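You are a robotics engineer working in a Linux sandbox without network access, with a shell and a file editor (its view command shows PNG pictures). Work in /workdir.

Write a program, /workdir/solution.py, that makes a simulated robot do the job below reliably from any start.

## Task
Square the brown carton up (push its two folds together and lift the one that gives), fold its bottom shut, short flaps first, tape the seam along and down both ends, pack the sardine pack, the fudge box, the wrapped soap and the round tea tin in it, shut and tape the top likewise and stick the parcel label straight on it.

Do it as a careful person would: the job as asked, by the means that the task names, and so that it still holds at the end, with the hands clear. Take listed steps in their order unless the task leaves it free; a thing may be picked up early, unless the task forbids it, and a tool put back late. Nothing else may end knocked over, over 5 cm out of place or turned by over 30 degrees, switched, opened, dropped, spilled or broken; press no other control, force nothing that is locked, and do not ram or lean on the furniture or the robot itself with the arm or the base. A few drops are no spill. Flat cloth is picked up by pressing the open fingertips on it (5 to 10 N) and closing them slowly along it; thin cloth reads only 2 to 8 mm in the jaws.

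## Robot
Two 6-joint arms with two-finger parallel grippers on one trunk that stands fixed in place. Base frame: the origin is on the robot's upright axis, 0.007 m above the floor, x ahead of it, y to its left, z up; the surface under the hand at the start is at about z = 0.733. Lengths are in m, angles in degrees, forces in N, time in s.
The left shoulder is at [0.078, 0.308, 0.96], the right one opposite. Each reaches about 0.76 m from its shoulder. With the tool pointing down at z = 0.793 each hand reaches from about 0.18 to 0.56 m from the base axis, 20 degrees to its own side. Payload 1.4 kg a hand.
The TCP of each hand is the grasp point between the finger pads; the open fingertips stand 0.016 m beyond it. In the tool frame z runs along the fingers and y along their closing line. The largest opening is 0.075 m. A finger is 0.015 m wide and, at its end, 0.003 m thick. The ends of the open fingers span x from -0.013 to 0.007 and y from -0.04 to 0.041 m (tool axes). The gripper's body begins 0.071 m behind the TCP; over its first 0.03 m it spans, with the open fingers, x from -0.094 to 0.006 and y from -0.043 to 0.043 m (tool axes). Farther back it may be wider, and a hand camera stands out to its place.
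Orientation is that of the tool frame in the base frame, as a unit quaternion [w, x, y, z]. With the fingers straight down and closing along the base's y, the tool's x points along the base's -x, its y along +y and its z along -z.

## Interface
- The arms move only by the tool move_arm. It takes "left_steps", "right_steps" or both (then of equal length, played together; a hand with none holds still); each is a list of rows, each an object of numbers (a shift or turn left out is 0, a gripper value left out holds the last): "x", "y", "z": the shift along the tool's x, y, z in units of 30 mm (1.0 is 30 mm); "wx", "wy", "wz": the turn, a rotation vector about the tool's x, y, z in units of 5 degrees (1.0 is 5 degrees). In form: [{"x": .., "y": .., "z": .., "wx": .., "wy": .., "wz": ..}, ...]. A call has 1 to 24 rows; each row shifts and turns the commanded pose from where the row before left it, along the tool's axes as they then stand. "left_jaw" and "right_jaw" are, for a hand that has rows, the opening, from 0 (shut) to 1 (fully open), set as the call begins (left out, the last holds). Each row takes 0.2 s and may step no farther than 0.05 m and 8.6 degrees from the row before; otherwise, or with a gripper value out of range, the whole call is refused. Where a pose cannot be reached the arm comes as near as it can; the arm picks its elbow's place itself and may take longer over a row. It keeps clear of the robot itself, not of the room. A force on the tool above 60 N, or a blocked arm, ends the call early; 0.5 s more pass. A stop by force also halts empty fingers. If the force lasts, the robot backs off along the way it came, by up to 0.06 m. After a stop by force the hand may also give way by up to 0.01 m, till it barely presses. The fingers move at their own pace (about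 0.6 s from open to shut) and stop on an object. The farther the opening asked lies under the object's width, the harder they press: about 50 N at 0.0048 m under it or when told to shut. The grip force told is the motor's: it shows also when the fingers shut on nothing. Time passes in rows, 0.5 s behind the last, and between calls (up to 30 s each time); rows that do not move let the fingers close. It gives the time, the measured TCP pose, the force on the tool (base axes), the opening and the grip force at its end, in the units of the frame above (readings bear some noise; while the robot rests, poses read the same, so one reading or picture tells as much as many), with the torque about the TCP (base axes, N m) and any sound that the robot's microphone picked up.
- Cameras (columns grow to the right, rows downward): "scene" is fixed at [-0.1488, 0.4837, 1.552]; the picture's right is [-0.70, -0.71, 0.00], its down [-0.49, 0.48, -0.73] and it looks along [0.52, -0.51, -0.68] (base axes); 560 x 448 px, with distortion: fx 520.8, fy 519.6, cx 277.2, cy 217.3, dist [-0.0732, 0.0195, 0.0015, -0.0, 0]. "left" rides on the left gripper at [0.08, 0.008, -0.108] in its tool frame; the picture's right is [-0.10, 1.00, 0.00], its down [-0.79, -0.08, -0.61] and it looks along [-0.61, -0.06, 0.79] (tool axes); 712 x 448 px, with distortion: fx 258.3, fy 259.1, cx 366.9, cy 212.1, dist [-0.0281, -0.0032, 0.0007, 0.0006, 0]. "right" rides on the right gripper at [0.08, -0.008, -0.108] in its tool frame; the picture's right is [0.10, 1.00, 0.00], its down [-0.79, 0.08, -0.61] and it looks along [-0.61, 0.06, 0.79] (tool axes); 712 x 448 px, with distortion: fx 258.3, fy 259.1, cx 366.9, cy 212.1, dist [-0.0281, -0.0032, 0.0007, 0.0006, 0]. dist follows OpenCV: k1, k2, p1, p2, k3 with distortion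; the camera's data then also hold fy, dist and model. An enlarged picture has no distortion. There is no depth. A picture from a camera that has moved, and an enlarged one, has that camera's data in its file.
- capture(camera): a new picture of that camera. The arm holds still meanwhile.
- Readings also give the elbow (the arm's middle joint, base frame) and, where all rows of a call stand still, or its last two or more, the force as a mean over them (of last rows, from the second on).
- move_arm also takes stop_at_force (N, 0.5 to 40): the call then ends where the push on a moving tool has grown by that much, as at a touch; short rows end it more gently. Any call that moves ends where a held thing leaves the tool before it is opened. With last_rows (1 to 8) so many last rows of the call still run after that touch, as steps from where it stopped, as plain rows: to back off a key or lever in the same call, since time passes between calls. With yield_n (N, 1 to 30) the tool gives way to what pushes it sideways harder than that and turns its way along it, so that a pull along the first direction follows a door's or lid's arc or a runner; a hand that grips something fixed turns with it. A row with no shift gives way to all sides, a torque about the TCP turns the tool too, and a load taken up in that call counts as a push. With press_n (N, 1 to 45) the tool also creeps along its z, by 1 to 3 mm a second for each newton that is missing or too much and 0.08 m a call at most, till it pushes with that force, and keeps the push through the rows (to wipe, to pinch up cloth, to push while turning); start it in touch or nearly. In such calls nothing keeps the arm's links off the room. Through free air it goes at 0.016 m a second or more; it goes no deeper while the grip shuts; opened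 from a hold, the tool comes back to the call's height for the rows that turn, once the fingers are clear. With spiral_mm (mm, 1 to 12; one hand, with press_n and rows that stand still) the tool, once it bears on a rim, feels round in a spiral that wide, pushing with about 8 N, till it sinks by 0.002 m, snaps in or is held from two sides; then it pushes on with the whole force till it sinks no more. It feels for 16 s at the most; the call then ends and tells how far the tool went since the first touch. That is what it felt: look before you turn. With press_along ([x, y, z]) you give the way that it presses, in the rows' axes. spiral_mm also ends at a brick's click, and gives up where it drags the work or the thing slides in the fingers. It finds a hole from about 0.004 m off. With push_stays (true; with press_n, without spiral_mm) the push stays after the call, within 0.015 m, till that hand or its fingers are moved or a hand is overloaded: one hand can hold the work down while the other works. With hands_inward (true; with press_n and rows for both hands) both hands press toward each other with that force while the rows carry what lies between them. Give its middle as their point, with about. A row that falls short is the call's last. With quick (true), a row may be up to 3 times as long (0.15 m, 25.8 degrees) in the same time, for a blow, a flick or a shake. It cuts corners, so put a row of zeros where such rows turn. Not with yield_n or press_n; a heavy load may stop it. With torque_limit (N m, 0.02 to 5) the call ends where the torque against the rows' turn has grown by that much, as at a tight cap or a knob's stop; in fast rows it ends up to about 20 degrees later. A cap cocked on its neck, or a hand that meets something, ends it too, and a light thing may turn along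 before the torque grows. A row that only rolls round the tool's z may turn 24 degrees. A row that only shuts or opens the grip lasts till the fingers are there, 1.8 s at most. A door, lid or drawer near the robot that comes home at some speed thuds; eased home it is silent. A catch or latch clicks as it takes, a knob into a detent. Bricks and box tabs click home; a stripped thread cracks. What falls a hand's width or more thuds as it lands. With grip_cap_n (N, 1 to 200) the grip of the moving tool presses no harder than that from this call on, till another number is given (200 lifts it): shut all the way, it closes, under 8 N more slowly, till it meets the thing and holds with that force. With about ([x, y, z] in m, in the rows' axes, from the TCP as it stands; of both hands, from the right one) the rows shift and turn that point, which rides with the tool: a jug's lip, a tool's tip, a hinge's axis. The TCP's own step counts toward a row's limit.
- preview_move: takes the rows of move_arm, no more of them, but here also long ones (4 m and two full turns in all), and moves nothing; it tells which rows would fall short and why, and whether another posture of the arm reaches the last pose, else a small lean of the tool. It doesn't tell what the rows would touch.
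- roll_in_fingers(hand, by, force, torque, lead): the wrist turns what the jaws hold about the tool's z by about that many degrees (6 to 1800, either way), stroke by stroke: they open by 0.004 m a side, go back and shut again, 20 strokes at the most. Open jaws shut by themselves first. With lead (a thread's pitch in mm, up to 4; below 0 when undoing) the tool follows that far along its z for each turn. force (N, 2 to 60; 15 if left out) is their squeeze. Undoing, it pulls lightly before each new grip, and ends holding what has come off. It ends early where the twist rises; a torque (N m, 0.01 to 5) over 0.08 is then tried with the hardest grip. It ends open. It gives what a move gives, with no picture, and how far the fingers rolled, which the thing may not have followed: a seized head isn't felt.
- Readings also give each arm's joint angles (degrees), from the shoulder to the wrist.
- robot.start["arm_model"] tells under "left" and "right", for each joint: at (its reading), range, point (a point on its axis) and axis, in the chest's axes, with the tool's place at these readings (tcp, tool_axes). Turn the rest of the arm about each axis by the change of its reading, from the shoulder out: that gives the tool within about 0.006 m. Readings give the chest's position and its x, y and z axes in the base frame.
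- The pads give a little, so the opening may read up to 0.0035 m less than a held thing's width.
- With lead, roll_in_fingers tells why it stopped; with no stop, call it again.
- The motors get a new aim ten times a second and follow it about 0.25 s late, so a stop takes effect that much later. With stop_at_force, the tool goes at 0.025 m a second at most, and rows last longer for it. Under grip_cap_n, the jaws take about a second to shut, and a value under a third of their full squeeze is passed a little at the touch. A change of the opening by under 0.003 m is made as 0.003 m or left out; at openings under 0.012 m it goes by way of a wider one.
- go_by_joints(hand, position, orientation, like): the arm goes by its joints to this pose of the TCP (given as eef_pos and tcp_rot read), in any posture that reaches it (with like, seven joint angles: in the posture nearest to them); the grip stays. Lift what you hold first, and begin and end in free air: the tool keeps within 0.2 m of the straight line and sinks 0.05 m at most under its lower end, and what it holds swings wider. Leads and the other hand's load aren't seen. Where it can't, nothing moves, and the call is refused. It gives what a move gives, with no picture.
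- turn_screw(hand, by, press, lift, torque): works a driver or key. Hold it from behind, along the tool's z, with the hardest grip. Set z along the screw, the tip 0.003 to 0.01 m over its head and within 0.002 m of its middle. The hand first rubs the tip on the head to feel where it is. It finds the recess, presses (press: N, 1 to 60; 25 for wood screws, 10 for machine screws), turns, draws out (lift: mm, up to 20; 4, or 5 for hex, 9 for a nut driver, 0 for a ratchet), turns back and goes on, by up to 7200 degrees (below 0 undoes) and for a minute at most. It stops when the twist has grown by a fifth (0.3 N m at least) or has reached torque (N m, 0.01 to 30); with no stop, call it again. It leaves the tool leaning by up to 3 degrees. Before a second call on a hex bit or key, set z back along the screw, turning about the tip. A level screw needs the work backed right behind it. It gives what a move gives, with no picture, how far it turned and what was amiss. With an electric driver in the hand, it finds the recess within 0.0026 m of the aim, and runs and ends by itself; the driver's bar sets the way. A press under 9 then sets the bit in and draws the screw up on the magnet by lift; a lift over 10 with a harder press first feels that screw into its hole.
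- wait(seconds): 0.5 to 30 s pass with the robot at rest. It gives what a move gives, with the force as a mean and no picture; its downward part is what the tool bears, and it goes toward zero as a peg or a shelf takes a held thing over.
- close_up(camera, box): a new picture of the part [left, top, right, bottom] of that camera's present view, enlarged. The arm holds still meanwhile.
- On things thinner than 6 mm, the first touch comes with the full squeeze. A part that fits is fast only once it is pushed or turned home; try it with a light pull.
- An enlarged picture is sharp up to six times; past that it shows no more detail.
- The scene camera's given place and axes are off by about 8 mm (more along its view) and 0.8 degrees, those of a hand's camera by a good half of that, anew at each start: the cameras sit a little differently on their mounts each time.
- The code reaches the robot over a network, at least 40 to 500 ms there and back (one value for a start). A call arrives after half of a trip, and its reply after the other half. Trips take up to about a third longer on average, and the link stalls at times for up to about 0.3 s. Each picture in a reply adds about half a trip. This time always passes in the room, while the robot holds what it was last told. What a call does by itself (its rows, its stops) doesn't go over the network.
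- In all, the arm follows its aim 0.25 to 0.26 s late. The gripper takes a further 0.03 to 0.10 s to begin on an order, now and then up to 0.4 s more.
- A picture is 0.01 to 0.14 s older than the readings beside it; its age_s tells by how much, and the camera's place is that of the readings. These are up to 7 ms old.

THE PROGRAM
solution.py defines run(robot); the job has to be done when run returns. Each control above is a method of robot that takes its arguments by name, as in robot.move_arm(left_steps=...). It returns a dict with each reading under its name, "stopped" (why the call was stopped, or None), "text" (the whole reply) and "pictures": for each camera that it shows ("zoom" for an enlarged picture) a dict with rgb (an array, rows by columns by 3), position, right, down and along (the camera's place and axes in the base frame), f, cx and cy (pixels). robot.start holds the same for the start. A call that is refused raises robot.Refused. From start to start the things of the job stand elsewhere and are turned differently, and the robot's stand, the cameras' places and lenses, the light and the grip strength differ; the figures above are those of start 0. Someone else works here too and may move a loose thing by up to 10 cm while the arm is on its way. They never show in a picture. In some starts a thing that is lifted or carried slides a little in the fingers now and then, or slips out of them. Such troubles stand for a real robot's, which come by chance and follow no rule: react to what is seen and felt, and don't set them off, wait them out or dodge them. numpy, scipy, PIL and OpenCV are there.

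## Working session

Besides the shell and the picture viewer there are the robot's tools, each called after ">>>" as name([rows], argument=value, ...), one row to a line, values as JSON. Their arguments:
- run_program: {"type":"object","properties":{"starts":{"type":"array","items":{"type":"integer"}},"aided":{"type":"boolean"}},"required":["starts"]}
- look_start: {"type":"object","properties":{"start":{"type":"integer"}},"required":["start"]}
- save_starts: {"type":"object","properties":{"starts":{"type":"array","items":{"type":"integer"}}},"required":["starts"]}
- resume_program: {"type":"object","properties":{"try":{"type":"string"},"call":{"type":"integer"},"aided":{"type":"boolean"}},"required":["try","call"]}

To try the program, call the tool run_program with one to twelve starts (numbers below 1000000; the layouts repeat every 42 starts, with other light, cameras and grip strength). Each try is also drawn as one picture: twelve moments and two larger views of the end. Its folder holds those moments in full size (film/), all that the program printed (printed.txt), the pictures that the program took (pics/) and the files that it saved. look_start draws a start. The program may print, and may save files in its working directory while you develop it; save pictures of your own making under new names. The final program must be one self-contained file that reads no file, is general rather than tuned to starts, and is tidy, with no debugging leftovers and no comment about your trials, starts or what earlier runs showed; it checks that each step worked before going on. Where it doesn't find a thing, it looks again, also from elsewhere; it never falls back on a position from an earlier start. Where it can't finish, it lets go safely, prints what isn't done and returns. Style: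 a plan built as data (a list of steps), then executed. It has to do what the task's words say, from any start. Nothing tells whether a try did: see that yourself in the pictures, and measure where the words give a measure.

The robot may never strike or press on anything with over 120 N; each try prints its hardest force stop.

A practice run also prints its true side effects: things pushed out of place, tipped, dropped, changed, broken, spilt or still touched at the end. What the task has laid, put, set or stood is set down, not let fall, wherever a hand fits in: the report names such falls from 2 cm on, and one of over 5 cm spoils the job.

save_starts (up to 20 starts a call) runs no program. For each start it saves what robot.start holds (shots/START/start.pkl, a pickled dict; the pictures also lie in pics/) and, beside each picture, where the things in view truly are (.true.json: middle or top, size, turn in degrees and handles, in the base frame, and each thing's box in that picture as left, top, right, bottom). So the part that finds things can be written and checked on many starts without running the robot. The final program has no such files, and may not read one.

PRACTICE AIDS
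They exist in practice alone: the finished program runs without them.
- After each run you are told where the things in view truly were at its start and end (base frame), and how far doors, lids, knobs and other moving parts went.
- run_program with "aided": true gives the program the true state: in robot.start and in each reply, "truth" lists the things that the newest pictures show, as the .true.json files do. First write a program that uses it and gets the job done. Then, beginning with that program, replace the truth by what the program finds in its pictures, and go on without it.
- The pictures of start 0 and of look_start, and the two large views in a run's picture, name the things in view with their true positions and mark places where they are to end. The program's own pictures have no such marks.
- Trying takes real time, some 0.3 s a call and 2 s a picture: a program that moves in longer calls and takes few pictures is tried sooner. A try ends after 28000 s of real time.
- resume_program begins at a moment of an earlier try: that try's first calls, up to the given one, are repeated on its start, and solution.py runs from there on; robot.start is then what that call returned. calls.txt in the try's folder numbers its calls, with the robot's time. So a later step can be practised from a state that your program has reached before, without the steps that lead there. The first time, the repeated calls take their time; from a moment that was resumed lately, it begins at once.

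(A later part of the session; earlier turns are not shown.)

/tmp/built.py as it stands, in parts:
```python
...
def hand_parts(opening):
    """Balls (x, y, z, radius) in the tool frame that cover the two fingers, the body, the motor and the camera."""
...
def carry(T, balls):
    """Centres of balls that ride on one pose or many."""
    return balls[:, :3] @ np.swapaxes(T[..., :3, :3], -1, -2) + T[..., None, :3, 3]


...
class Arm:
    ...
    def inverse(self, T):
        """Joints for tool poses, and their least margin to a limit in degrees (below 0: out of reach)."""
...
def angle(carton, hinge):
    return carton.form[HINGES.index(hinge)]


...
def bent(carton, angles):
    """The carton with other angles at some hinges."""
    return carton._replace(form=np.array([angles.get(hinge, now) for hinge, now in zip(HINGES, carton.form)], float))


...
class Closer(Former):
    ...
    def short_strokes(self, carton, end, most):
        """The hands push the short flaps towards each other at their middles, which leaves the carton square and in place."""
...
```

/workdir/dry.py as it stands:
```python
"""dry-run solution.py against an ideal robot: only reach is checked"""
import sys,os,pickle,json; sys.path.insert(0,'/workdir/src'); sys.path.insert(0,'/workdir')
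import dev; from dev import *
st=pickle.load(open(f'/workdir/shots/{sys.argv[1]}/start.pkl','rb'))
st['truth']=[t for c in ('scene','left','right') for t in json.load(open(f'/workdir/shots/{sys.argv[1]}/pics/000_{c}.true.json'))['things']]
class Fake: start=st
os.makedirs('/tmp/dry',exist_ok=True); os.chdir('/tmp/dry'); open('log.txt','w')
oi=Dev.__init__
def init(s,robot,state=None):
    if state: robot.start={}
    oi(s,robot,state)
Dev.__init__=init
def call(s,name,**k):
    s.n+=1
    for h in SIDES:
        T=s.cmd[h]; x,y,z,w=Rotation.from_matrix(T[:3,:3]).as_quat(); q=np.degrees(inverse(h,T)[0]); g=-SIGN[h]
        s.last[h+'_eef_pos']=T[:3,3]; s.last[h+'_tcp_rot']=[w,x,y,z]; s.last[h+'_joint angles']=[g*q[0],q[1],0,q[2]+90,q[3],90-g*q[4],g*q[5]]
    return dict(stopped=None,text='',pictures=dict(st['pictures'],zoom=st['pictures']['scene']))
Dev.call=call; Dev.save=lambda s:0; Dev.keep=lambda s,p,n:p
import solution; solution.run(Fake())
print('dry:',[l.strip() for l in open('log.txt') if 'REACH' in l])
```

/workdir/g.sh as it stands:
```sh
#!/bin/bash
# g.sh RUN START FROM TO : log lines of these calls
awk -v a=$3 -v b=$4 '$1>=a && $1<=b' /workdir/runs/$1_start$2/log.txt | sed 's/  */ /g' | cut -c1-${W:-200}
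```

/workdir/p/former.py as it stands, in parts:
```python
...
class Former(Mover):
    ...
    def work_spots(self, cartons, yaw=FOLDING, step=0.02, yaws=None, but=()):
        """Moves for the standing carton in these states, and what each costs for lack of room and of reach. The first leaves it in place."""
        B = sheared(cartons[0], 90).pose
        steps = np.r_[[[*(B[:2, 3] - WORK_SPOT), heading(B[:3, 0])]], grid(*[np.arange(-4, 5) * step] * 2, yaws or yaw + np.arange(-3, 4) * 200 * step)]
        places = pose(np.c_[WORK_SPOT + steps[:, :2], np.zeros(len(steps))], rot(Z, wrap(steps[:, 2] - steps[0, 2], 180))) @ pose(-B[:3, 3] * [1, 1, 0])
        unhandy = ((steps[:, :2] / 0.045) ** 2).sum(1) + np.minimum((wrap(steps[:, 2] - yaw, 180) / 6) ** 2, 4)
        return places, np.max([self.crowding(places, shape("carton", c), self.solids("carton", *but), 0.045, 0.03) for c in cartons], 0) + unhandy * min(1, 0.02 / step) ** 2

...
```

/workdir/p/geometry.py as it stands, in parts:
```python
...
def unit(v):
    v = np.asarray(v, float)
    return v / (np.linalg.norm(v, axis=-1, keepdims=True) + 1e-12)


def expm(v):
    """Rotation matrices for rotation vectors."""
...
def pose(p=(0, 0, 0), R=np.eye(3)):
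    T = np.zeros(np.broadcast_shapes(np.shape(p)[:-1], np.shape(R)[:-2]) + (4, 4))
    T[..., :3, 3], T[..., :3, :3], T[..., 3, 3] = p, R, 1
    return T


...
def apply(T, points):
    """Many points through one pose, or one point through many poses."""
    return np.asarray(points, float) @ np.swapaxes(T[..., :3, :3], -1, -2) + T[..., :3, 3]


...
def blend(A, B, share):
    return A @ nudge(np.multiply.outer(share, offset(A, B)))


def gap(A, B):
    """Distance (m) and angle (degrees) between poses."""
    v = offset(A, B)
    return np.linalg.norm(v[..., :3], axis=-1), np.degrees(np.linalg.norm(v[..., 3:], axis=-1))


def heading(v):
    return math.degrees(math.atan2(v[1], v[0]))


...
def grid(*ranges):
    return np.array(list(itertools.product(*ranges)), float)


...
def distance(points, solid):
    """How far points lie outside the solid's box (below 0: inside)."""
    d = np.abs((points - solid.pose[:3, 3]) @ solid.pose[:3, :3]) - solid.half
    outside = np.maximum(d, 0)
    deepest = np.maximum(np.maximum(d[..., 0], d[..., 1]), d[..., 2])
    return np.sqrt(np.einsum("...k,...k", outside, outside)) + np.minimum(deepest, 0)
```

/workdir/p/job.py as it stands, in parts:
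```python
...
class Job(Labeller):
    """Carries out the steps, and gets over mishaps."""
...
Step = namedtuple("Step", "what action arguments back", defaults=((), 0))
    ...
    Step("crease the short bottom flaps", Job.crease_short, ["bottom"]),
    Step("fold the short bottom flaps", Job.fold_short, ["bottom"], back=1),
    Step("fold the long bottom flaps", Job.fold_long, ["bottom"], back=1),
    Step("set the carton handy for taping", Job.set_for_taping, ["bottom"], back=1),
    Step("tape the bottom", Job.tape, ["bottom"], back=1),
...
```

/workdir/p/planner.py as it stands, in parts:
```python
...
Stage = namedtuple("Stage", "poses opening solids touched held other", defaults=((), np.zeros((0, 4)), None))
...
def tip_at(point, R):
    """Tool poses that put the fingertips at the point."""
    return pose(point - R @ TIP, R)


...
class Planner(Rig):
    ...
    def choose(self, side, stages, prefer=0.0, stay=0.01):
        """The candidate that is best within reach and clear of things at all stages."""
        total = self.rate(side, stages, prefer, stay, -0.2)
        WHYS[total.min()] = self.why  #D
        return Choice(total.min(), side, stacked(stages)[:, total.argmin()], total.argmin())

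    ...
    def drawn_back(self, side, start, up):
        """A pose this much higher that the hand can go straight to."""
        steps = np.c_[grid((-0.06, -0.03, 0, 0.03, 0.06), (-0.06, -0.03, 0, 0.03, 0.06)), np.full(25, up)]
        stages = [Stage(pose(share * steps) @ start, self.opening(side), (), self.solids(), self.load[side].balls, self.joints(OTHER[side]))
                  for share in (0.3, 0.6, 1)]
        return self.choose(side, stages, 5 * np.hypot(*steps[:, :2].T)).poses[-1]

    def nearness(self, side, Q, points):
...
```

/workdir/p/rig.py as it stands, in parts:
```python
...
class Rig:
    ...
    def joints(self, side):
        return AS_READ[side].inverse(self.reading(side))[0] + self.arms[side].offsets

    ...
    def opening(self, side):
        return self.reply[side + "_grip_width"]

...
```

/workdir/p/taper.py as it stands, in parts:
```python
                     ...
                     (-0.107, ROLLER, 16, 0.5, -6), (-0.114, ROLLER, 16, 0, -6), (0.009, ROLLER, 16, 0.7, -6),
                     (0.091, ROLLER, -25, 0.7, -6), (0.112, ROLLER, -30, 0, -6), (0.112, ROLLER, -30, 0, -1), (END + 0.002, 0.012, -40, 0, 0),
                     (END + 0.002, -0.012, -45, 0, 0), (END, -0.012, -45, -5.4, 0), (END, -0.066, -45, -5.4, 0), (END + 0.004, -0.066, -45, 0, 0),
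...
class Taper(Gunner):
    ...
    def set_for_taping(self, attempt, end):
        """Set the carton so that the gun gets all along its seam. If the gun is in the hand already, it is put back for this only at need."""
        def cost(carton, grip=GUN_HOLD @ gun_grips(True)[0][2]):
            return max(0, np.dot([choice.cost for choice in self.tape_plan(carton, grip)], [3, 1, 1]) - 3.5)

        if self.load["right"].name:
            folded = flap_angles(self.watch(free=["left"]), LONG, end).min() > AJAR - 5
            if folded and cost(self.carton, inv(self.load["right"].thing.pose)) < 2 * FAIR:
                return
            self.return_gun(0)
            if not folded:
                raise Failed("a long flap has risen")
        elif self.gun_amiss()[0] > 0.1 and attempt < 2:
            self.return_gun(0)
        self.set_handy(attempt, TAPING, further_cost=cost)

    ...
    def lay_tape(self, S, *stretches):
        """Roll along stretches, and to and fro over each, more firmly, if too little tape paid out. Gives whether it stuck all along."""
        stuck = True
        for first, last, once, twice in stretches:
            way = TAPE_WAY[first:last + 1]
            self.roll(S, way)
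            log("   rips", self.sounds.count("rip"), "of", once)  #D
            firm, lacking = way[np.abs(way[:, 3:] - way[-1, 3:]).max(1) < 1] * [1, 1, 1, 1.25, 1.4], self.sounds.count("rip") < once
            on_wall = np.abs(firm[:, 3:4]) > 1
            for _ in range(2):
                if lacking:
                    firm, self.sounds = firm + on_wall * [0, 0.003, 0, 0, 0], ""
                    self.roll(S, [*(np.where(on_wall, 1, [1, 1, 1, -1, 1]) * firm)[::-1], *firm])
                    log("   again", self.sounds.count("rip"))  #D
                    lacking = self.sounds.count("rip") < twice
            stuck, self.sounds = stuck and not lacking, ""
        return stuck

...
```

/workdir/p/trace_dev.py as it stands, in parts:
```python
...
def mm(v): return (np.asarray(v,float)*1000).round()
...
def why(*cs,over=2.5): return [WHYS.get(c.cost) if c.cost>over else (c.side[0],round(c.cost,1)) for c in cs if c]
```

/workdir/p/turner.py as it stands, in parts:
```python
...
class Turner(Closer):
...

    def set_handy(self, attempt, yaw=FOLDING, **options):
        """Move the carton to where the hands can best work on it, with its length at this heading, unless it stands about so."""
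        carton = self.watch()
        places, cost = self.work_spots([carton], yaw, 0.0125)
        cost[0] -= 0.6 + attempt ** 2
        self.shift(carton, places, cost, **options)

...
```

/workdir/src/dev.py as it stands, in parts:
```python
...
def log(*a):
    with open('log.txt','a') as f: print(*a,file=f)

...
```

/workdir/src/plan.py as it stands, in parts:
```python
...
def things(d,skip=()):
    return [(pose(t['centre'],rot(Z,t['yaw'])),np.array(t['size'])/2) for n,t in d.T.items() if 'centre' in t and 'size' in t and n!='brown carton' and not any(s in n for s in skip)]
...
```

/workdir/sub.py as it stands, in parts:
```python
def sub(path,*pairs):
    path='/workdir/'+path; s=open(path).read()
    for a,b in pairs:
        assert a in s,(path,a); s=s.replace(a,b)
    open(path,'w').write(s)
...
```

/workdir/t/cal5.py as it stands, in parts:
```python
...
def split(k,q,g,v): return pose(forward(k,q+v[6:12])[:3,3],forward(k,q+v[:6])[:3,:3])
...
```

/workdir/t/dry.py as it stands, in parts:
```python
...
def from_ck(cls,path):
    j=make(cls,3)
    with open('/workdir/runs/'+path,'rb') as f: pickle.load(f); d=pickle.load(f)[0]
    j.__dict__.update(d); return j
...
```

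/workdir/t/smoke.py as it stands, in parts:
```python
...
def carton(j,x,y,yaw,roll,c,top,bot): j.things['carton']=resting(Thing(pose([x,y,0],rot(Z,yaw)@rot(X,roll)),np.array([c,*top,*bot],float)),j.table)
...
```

```bash
cd /workdir; for s in 31 32 33 34 35 37 38 39 40 41; do echo -n "$s: "; grep -A1 "roll \[ *91 *13\]" runs/127_start$s/log.txt | grep "roll \[112" | sed 's/  */ /g; s/.*roll \[112 13\]//' | head -4| tr '\n' '|'; echo; echo -n "   "; grep "rips\|again" runs/127_start$s/log.txt | grep -v "of 0" | sed 's/  */ /g; s/^[0-9]* //; s/rips //; s/ of /\//; s/again /a/' | tr '\n' ' '; echo; done
```

```text
31:  [106 1 17] [1 1 -4] rip| [108 1 13] [-1 -1 -7] rip|
   3/3 6/6 5/5 2/3 a4 5/3 6/6 5/5 5/3 
32:  [107 2 10] [-1 -2 -9] rip| [105 2 11] [-1 -2 -8] rip|
   1/3 a3 5/6 a11 5/5 3/3 5/3 5/6 a11 5/5 4/3 
33:  [110 2 10] [-1 -3 -8] rip| [107 3 8] [-0 -1 -7] rip|
   3/3 6/6 5/5 3/3 3/3 5/6 a11 5/5 4/3 
34:  [107 2 11] [-0 -1 -7] rip| [111 0 11] [1 2 -4] rip|
   2/3 a4 5/6 a11 5/5 3/3 5/3 5/6 a11 5/5 4/3 
35:  [106 3 13] [2 2 -3] | [102 1 12] [2 2 -7] | [105 2 12] [1 1 -7] | [108 4 12] [1 0 -5] |
   2/3 a4 6/6 4/5 a8 a8 4/3 3/3 6/6 4/5 a8 a8 4/3 3/3 5/6 a13 4/5 a9 3/3 4/3 5/6 a11 5/5 4/3 
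37:  [106 0 10] [1 1 -5] rip| [107 3 15] [0 0 -5] rip|
   3/3 6/6 5/5 3/3 4/3 5/6 a11 5/5 4/3 
38:  [107 3 13] [-0 -1 -7] rip| [108 -0 10] [1 1 -6] rip|
   2/3 a4 6/6 5/5 3/3 5/3 6/6 5/5 4/3 
39:  [105 5 9] [1 -0 -5] rip| [110 3 10] [-1 -2 -7] rip|
   2/3 a4 5/6 a11 5/5 3/3 4/3 6/6 5/5 4/3 
40:  [108 0 12] [0 0 -6] rip| [111 -3 11] [1 2 -5] rip|
   3/3 5/6 a12 5/5 3/3 4/3 5/6 a11 5/5 4/3 
41:  [108 2 10] [2 3 -3] rip| [105 2 10] [1 1 -5] rip|
   3/3 6/6 5/5 3/3 4/3 5/6 a11 5/5 4/3 
```

```bash
cd /workdir; W=170 ./g.sh 127 33 1322 1387; echo; W=170 ./g.sh 127 38 1250 1300; echo; W=200 ./g.sh 127 37 385 560 | grep -v "roll \["
```

```text
1323 seen carton 0.67/0.67 243 [420 -206 54] yaw 128 roll 0 pitch 0 c 89 top [90 90 90 90] bot [90 90 90 90] ERR [-2 -3 3] -0.4 [-0 0 -0 0 -0 0 -0 0 -0]
1323 label way ((left 4.05 margin 7 lack [0.6 0.8 0 0 0 0.6 0.7 0.3 0] q [-46 43 34 -49 44 -110]))
1323 shift 0.196 8.1 0.196 ((l 0.1) (right 3.04 margin 4 lack [0 0.4 0.4 0.4 0] q [-24 59 -10 26 66 -17])) [449 -279] 128 4.25
1332 seen carton 0.71/0.71 190 [420 -204 52] yaw 128 roll 1 pitch 0 c 89 top [90 90 90 90] bot [90 90 90 90] ERR [-1 -1 2] -0.5 [-0 0 -0 0 -0 0 -0 0 0]
1336 strain left:(115 20) right:(65 18) 5
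1337 ([420 -206 54] (([-5 1 -2] [6 -8 1]) ([2 -4 -4] [-7 8 0]))) TRUE [422 -203 51] yaw 128 roll 0 pitch 0 c 90 top [90 90 90 90] bot [90 90 90 90]
1338 strain left:(120 22) right:(56 17) 8
1339 strain left:(124 23) right:(55 17) 4
1340 strain left:(123 23) right:(55 15) 4
1341 ([435 -243 54] (([-1 1 1] [8 -13 0]) ([-0 2 -3] [-8 8 -1]))) TRUE [437 -241 51] yaw 128 roll 0 pitch 0 c 90 top [90 90 90 90] bot [90 90 90 90]
1342 strain left:(116 21) right:(58 17) 7
1343 strain left:(130 22) right:(52 16) 4
1344 strain left:(123 21) right:(53 17) 4
1345 ([449 -279 54] (([-24 -15 -3] [6 -10 3]) ([-1 1 -4] [-10 7 -1]))) TRUE [463 -270 50] yaw 123 roll 0 pitch 0 c 90 top [90 90 90 90] bot [90 90 90 90]
1353 seen carton 0.67/0.67 386 [462 -272 54] yaw 122 roll 0 pitch 0 c 89 top [90 90 90 90] bot [90 90 90 90] ERR [-1 -2 3] -0.3 [-0 0 -0 0 -0 0 -0 0 -0]
1353 FAILED take_label the carton is not where it was put (take_label:57 shift:83)
1356 at failure TRUE [463 -270 51] yaw 123 roll 0 pitch 0 c 90 top [90 90 90 90] bot [90 90 90 90]
1367 seen carton 0.67/0.67 375 [462 -272 53] yaw 122 roll 0 pitch 0 c 89 top [90 90 90 90] bot [90 90 90 90] ERR [-2 -2 3] -0.4 [-0 0 -0 0 -0 0 -0 0 -0]
1373 seen carton 0.67/0.67 375 [462 -272 53] yaw 122 roll 0 pitch 0 c 89 top [90 90 90 90] bot [90 90 90 90] ERR [-2 -1 3] -0.3 [-0 0 -0 0 -0 0 -0 0 -0]
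1373 label way ((l 2))
1377 seen feeder 0.65/0.65 325 [612 -1 74] 1 ERR [-1 -0 2] -0.7 []
1377 label way ((l 1.9))
1387 held label 0.73 55 [1 1 1] [-0 -0 0] 19.6
1387 STEP 24 take_label | sim 2228 wall 2847 cpu 268

1250 seen carton 0.69/0.69 349 [444 -206 51] yaw 130 roll 0 pitch 1 c 90 top [90 90 90 90] bot [90 90 89 90] ERR [0 -3 -1] -0 [-0 -0 -0 0 -0 0 -0 -1 0]
1250 label way ((left 12.4 margin 3 lack [1.5 0.4 0 0 0 1.3 1.4 0.9 0.1] q [-47 53 12 -40 40 -114]))
1250 shift 0.301 24.8 0.228 ((l 0.1) (r 2.1)) [410 -359] 113 4.79
1257 seen carton 0.67/0.67 317 [445 -206 51] yaw 130 roll 1 pitch 0 c 89 top [90 90 90 90] bot [90 90 89 90] ERR [2 -3 -1] 0.1 [-1 -0 -0 0 -0 0 -0 -1 0]
1262 ([444 -206 51] (([-8 2 -6] [7 -9 -0]) ([1 -7 2] [-7 6 2]))) TRUE [444 -203 52] yaw 130 roll 0 pitch 0 c 90 top [90 90 90 90] bot [90 90 90 90]
1266 ([427 -283 51] (([-17 -4 -6] [6 -18 -5]) ([5 7 2] [-7 11 1]))) TRUE [431 -283 52] yaw 114 roll 0 pitch 0 c 90 top [90 90 90 90] bot [90 90 90 90]
1268 strain left:(119 20) right:(77 21) 5
1269 strain left:(130 23) right:(74 19) 4
1270 ([410 -359 51] (([-8 -9 9] [6 -12 0]) ([1 -0 1] [-7 10 2]))) TRUE [414 -351 52] yaw 108 roll 0 pitch 0 c 90 top [90 90 90 90] bot [90 90 90 90]
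1277 seen carton 0.70/0.70 395 [417 -353 53] yaw 108 roll 1 pitch 0 c 90 top [90 90 90 90] bot [90 90 89 90] ERR [3 -1 1] 0 [-0 0 -0 0 -0 0 -0 -1 0]
1277 FAILED take_label the carton is not where it was put (take_label:57 shift:83)
1280 at failure TRUE [414 -351 52] yaw 108 roll 0 pitch 0 c 90 top [90 90 90 90] bot [90 90 90 90]
1291 seen carton 0.70/0.70 409 [418 -352 54] yaw 108 roll 1 pitch 0 c 90 top [90 90 90 90] bot [90 90 89 90] ERR [4 -1 2] 0.1 [-0 0 -0 0 -0 0 -0 -1 0]
1297 seen carton 0.70/0.70 408 [418 -352 53] yaw 108 roll 1 pitch 0 c 90 top [90 90 90 90] bot [90 90 89 90] ERR [4 -1 1] 0.1 [-0 0 -0 0 -0 0 -0 -1 0]
1297 label way ((l 2.4))

385 seen carton 0.82/0.82 470 [428 -182 135] yaw 114 roll -180 pitch 0 c 92 top [1 2 -1 -0] bot [88 54 88 51] ERR [3 -1 0] -0.1 [-0 1 -0 -1 -1 -1 1 -0 -1]
385 STEP 8 fold_long | sim 622 wall 836 cpu 97
391 seen carton 0.81/0.81 472 [428 -182 135] yaw 115 roll -180 pitch 0 c 92 top [0 2 -1 -0] bot [89 54 89 51] ERR [4 -1 0] -0 [-0 0 -0 -1 -1 0 1 -0 -1]
391 shift 3.97 45.2 0.908 ((l 0) (r 1)) [449 -189] 130 0.595
397 seen carton 0.84/0.84 232 [425 -182 135] yaw 115 roll 180 pitch 0 c 91 top [1 2 -0 -0] bot [88 53 87 52] ERR [0 -1 0] 0.4 [-1 1 -0 -0 -1 -0 0 -2 -0]
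402 ([428 -182 135] (([-0 2 -3] [4 -9 1]) ([4 -6 2] [-4 8 2]))) TRUE [424 -182 135] yaw 114 roll 180 pitch 0 c 92 top [0 2 -0 1] bot [89 53 89 52]
404 ([428 -182 147] (([-2 3 0] [3 -8 1]) ([1 -4 -2] [-5 8 1]))) TRUE [426 -183 146] yaw 115 roll 180 pitch -2 c 92 top [0 2 -0 1] bot [89 53 89 52]
407 ([449 -189 147] (([-5 5 -7] [6 -6 1]) ([0 -4 5] [-8 7 2]))) TRUE [447 -191 146] yaw 132 roll 179 pitch 2 c 90 top [0 2 -0 1] bot [88 52 88 52]
410 ([449 -189 135] (([-3 4 -4] [7 -7 -0]) ([2 -5 1] [-7 7 1]))) TRUE [445 -191 136] yaw 132 roll -180 pitch 0 c 90 top [0 2 -0 1] bot [88 52 88 52]
417 seen carton 0.83/0.83 469 [449 -191 136] yaw 132 roll 180 pitch 0 c 90 top [0 2 0 -0] bot [88 54 89 51] ERR [4 -0 1] -0.2 [0 0 -0 0 -1 0 2 1 -1]
417 FAILED set_for_taping the carton is not where it was put (set_for_taping:74 set_handy:90 shift:83)
420 at failure TRUE [445 -191 135] yaw 132 roll 180 pitch 0 c 90 top [0 2 -0 1] bot [88 52 88 52]
431 seen carton 0.82/0.82 465 [448 -194 136] yaw 132 roll 180 pitch 0 c 90 top [0 2 1 -0] bot [87 55 89 51] ERR [3 -3 2] -0.3 [0 0 -1 1 -1 -0 2 1 -1]
437 seen carton 0.82/0.82 458 [448 -194 137] yaw 132 roll 180 pitch 0 c 90 top [0 2 1 -0] bot [87 55 89 51] ERR [3 -3 2] -0.3 [0 0 -1 1 -1 -0 2 1 -1]
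437 STEP 8 fold_long | sim 684 wall 930 cpu 122
443 seen carton 0.82/0.82 465 [448 -194 137] yaw 132 roll 180 pitch 0 c 90 top [0 2 1 -0] bot [87 55 89 51] ERR [3 -3 2] -0.4 [0 0 -1 1 -1 -0 2 1 -1]
443 shift -0.0994 2.46 -0.0994 ((l 0) (r 0.8)) [435 -188] 131 0
450 seen carton 0.81/0.81 358 [447 -194 137] yaw 132 roll -180 pitch 0 c 90 top [-0 2 0 1] bot [87 54 89 51] ERR [2 -3 2] -0.8 [0 -0 1 0 0 -0 1 2 -0]
455 ([448 -194 137] (([-6 0 -3] [7 -8 0]) ([2 -6 3] [-9 6 1]))) TRUE [445 -191 135] yaw 132 roll 180 pitch 0 c 90 top [0 2 -0 1] bot [88 52 88 52]
457 ([448 -194 149] (([-4 1 -1] [6 -6 0]) ([2 -5 0] [-5 6 0]))) TRUE [444 -192 147] yaw 132 roll 180 pitch -1 c 90 top [0 2 -0 1] bot [88 52 88 52]
460 ([435 -188 149] (([-3 3 -4] [6 -6 1]) ([2 -3 -1] [-4 7 -0]))) TRUE [430 -189 149] yaw 131 roll 179 pitch 0 c 90 top [0 2 -0 1] bot [88 52 88 52]
463 ([435 -188 137] (([-5 4 -7] [6 -6 0]) ([2 -2 2] [-6 7 1]))) TRUE [432 -189 139] yaw 131 roll -180 pitch 1 c 90 top [0 2 -0 1] bot [88 52 88 52]
471 seen carton 0.81/0.81 450 [435 -190 136] yaw 131 roll 180 pitch 0 c 90 top [0 2 0 -1] bot [88 55 89 51] ERR [3 -0 2] -0 [-0 0 0 0 -1 0 3 1 -1]
471 STEP 9 set_for_taping | sim 752 wall 1010 cpu 135
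474 pick tape gun ((r 0))
478 seen tape gun 0.66/0.66 192 [679 -482 28] 18 ERR [3 -3 -0] -0.2 []
483 gripped tape gun 22 22 58.8
484 lifted 22 58.9
487 held tape gun 0.691 139 [-0 1 3] [-0 1 -0] (ERR [5 -3 1] roller [4 -4 1])
487 put tape gun ((r 0)) [507 -473 769]
491 down 16 [-2 0 -3] [0 -0 -2]
492 down 0 [3 -0 3] [0 -0 -3]
497 seen tape gun 0.66/0.66 210 [653 -354 24] 48 ERR [3 -0 -4] 0.4 []
497 pick tape gun ((r 0.1))
502 seen tape gun 0.71/0.71 196 [652 -355 24] 48 ERR [2 -1 -3] 0.3 []
506 gripped tape gun 22 22 58.5
507 lifted 26 42.9
510 held tape gun 0.393 137 [-1 -1 15] [1 -9 -2] (ERR [5 6 16] roller [9 9 36])
513 seen carton 0.84/0.84 263 [434 -191 137] yaw 131 roll 180 pitch 0 c 90 top [0 2 0 -1] bot [88 54 88 51] ERR [3 -2 2] 0 [-0 0 0 0 -2 1 1 1 -0]
513 tape ((r 0) (l 0.5) (left 2.86 margin 3 lack [0 0 0.4 0.4 0.4 0 0.2 0.1 0 0 0] q [-31 54 -60 85 -38 -106]))
521 held tape gun 0.515 167 [-8 -1 20] [-2 -17 -2] (ERR [3 -4 1] roller [3 -2 3])
524 seen carton 0.88/0.88 212 [435 -190 137] yaw 131 roll 180 pitch 0 c 90 top [0 2 1 -1] bot [87 51 87 51] ERR [3 -1 2] -0.3 [0 0 0 1 -2 -1 -1 -1 -1]
524 tape ((right 22.9 margin -7 lack [0 0 0 0 0 0 0 0 0 0 0 0 0 0 0 0 0 0 0] q [-22 54 -76 84 51 -40]) (l 0.4) (left 3.74 margin 6 lack [0 0 0.5 0.4 0.4 0 0.1 0.1 0 0 0] q [-30 51 -51 80 -42 -105]))
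524 FAILED tape the right hand lacks reach or room (tape:119 come_to:180)
527 at failure TRUE [432 -189 135] yaw 131 roll 180 pitch 0 c 90 top [0 1 -0 1] bot [88 52 88 52]
538 seen carton 0.82/0.82 406 [435 -190 137] yaw 131 roll 180 pitch 0 c 90 top [1 2 0 -0] bot [88 54 87 51] ERR [3 -1 2] -0.1 [-0 1 0 0 -1 0 2 -1 -1]
544 seen carton 0.81/0.81 405 [435 -190 137] yaw 131 roll 180 pitch 0 c 90 top [1 1 0 -0] bot [88 54 87 51] ERR [3 -1 2] -0.2 [0 1 -0 0 -1 1 2 -0 -1]
547 held tape gun 0.633 162 [-0 2 0] [-1 4 -0] (ERR [6 -4 1] roller [4 -7 5])
547 put tape gun ((r 2.4)) [483 -517 769]
552 down 16 [1 0 1] [0 -0 -2]
553 down 0 [-4 2 -4] [-0 0 -6]
558 seen tape gun 0.70/0.70 146 [668 -461 36] 28 ERR [5 2 8] 0.9 []
558 gun is off by 12 10.1
```

```bash
cd /workdir; cat > e1.py <<'E'
from sub import *
sub('p/planner.py',('''        """A pose this much higher that the hand can go straight to."""
        steps = np.c_[grid((-0.06, -0.03, 0, 0.03, 0.06), (-0.06, -0.03, 0, 0.03, 0.06)), np.full(25, up)]
        stages = [Stage(pose(share * steps) @ start, self.opening(side), (), self.solids(), self.load[side].balls, self.joints(OTHER[side]))
                  for share in (0.3, 0.6, 1)]
        return self.choose(side, stages, 5 * np.hypot(*steps[:, :2].T)).poses[-1]
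''','''        """A pose this much higher that the hand can go straight to. It may swing outwards to ease the wrist. A flap that it holds down is no hindrance."""
        x, y, swing = grid(*[(-0.06, -0.03, 0, 0.03, 0.06)] * 2, (0, 0.15, 0.3)).T
        turns = expm(np.outer(swing, unit(np.cross(start[:3, 3] - SHOULDER[side], Z))))
        goals, balls = tip_at(apply(start, TIP) + np.c_[x, y, 0 * x + up], turns @ start[:3, :3]), np.vstack(hand_parts(self.opening(side))[:2])
        solids = [solid for solid in self.solids() if abs(solid.pose[2, 1]) < 0.6 or (distance(carry(start, balls), solid) - balls[:, 3]).min() > 0.006]
        stages = [Stage(blend(start, goals, share), self.opening(side), (), solids, self.load[side].balls, self.joints(OTHER[side])) for share in (0.3, 0.6, 1)]
        return self.choose(side, stages, 8 * np.hypot(x, y) + 4 * swing).poses[-1]
'''))
sub('p/taper.py',('(0.112, ROLLER, -30, 0, -6), (0.112, ROLLER, -30, 0, -1)','(0.115, ROLLER, -30, 0, -6), (0.113, ROLLER, -30, 0, -1)'),
 ('firm + on_wall * [0, 0.003, 0, 0, 0], ""','firm + np.where(on_wall, [0, 0.003, 0, 0, 0], firm * [0.025, 0, 0, 0, 0]), ""'),
 ('and to and fro over each, more firmly, if','and to and fro over each, farther and more firmly, if'))
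sub('p/turner.py',('''    def set_handy(self, attempt, yaw=FOLDING, **options):
        """Move the carton to where the hands can best work on it, with its length at this heading, unless it stands about so."""''',
'''    def set_handy(self, attempt, slack=0.6, yaw=FOLDING, **options):
        """Move the carton to where the hands can best work on it, with its length at this heading, unless that gains no more than the slack."""'''),
('cost[0] -= 0.6 + attempt ** 2','cost[0] -= slack + attempt ** 2'))
sub('p/taper.py',('self.set_handy(attempt, TAPING, further_cost=cost)','self.set_handy(attempt, yaw=TAPING, further_cost=cost)'))
sub('p/job.py',('''    Step("fold the short bottom flaps", Job.fold_short, ["bottom"], back=1),
    Step("fold the long bottom flaps", Job.fold_long, ["bottom"], back=1),
''','''    Step("set the carton handy for folding", Job.set_handy, [2.5], back=1),
    Step("fold the short bottom flaps", Job.fold_short, ["bottom"], back=2),
    Step("fold the long bottom flaps", Job.fold_long, ["bottom"], back=2),
'''))
E
PYTHONPATH=. python3 e1.py; grep -n "set_handy\|drawn_back" p/*.py | cut -c1-140; grep -n "def blend" -A8 p/geometry.py
cat > t/x36.py <<'E'
import os
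from dry import *
from job import *
for n in (31,32,33,34,35,36,37,38,39,40,41):
    cks=sorted(f for f in os.listdir(f'/workdir/runs/127_start{n}') if f[:2]=='ck')
    k=[int(l.split()[0]) for l in open(f'/workdir/runs/127_start{n}/log.txt') if 'STEP 6 ' in l][0]
    j=from_ck(Job,f'127_start{n}/ck{k:04d}.pkl')
    cost=j.work_spots([j.carton],FOLDING,.0125)[1]
    hinges,cartons,choices=j.short_strokes(j.carton,'bottom',132)
    back = [n for n, c in enumerate(cartons, 2) if angle(c, hinges[0]) > 90][::-1]
    j.things['carton']=bent(j.carton,{h:79 for h in hinges})
    print(n,mm(j.carton.pose[:2,3]),round(heading(j.carton.pose[:3,0])),round(cost[0],1),round(cost.min(),1),end=' ')
    for c in choices:
        P=j.drawn_back(c.side,c.poses[back[-1]],.11); q,m=j.arms[c.side].inverse(P); print(m.round(),mm(apply(P,TIP)-apply(c.poses[back[-1]],TIP)),round(gap(P,c.poses[back[-1]])[1]),j.why[5],end=' ')
    print()
E
cd t;OPENBLAS_NUM_THREADS=1 python3 x36.py
```

```text
p/closer.py:178:            self.move({c.side: [*c.poses[back], self.drawn_back(c.side, c.poses[back[-1]], 0.11)] for c in choices})
p/closer.py:190:        self.move({"right": self.drawn_back("right", self.hand("right"), 0.04)})
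p/job.py:39:        self.move({side: self.drawn_back(side, self.hand(side), 0.05)}, 0.08)
p/job.py:106:    Step("set the carton handy for folding", Job.set_handy, [2.5], back=1),
p/job.py:114:    Step("set the carton handy for folding", Job.set_handy),
p/mover.py:92:        self.move({choice.side: self.drawn_back(choice.side, choice.poses[2], 0.07)}, 0.06)
p/mover.py:127:        self.move({side: self.drawn_back(side, goal, 0.07)}, 0.06)
p/planner.py:181:    def drawn_back(self, side, start, up):
p/taper.py:74:        self.set_handy(attempt, yaw=TAPING, further_cost=cost)
p/turner.py:85:    def set_handy(self, attempt, slack=0.6, yaw=FOLDING, **options):
80:def blend(A, B, share):
81-    return A @ nudge(np.multiply.outer(share, offset(A, B)))
82-
83-
84-def gap(A, B):
85-    """Distance (m) and angle (degrees) between poses."""
86-    v = offset(A, B)
87-    return np.linalg.norm(v[..., :3], axis=-1), np.degrees(np.linalg.norm(v[..., 3:], axis=-1))
88-
31 [ 388. -205.] 119 0.6 0.0 22.0 [-60.  60. 110.] 0 [0. 0. 0.] 17.0 [  0.  -0. 110.] 17 [0. 0. 0.] 
32 [ 437. -176.] 121 1.2 0.3 18.0 [-30.  60. 110.] 0 [0. 0. 0.] 17.0 [ -0.  -0. 110.] 9 [0.1 0.  0. ] 
33 [ 449. -228.] 113 1.4 0.2 12.0 [-30.  60. 110.] 0 [0. 0. 0.] 21.0 [ -0.  -0. 110.] 17 [0. 0. 0.] 
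34 [ 411. -206.] 119 0.3 0.0 16.0 [-30.  60. 110.] 0 [0. 0. 0.] 10.0 [  0.  30. 110.] 17 [0. 0. 0.] 
35 [ 455. -229.] 115 1.7 1.5 25.0 [-30.  60. 110.] 9 [0. 0. 0.] 19.0 [ -0.  -0. 110.] 17 [0. 0. 0.] 
36 [ 426. -185.] 119 0.7 0.3 13.0 [-30.  60. 110.] 0 [0. 0. 0.] 14.0 [  0.  -0. 110.] 17 [0. 0. 0.] 
37 [ 430. -183.] 117 0.6 0.5 15.0 [-30.  60. 110.] 0 [0. 0. 0.] 16.0 [  0.  -0. 110.] 17 [0. 0. 0.] 
38 [ 449. -228.] 116 1.2 0.5 18.0 [-60.  60. 110.] 0 [0.1 0.  0. ] 20.0 [ -0.  -0. 110.] 17 [0. 0. 0.] 
39 [ 408. -180.] 118 0.3 0.0 17.0 [-30.  60. 110.] 0 [0. 0. 0.] 17.0 [  0.  -0. 110.] 17 [0. 0. 0.] 
40 [ 394. -215.] 118 0.5 0.4 18.0 [-60.  60. 110.] 0 [0. 0. 0.] 15.0 [  0.  -0. 110.] 17 [0. 0. 0.] 
41 [ 389. -201.] 121 1.0 0.2 20.0 [-60.  60. 110.] 0 [0. 0. 0.] 15.0 [  0.  -0. 110.] 17 [0. 0. 0.] 
```

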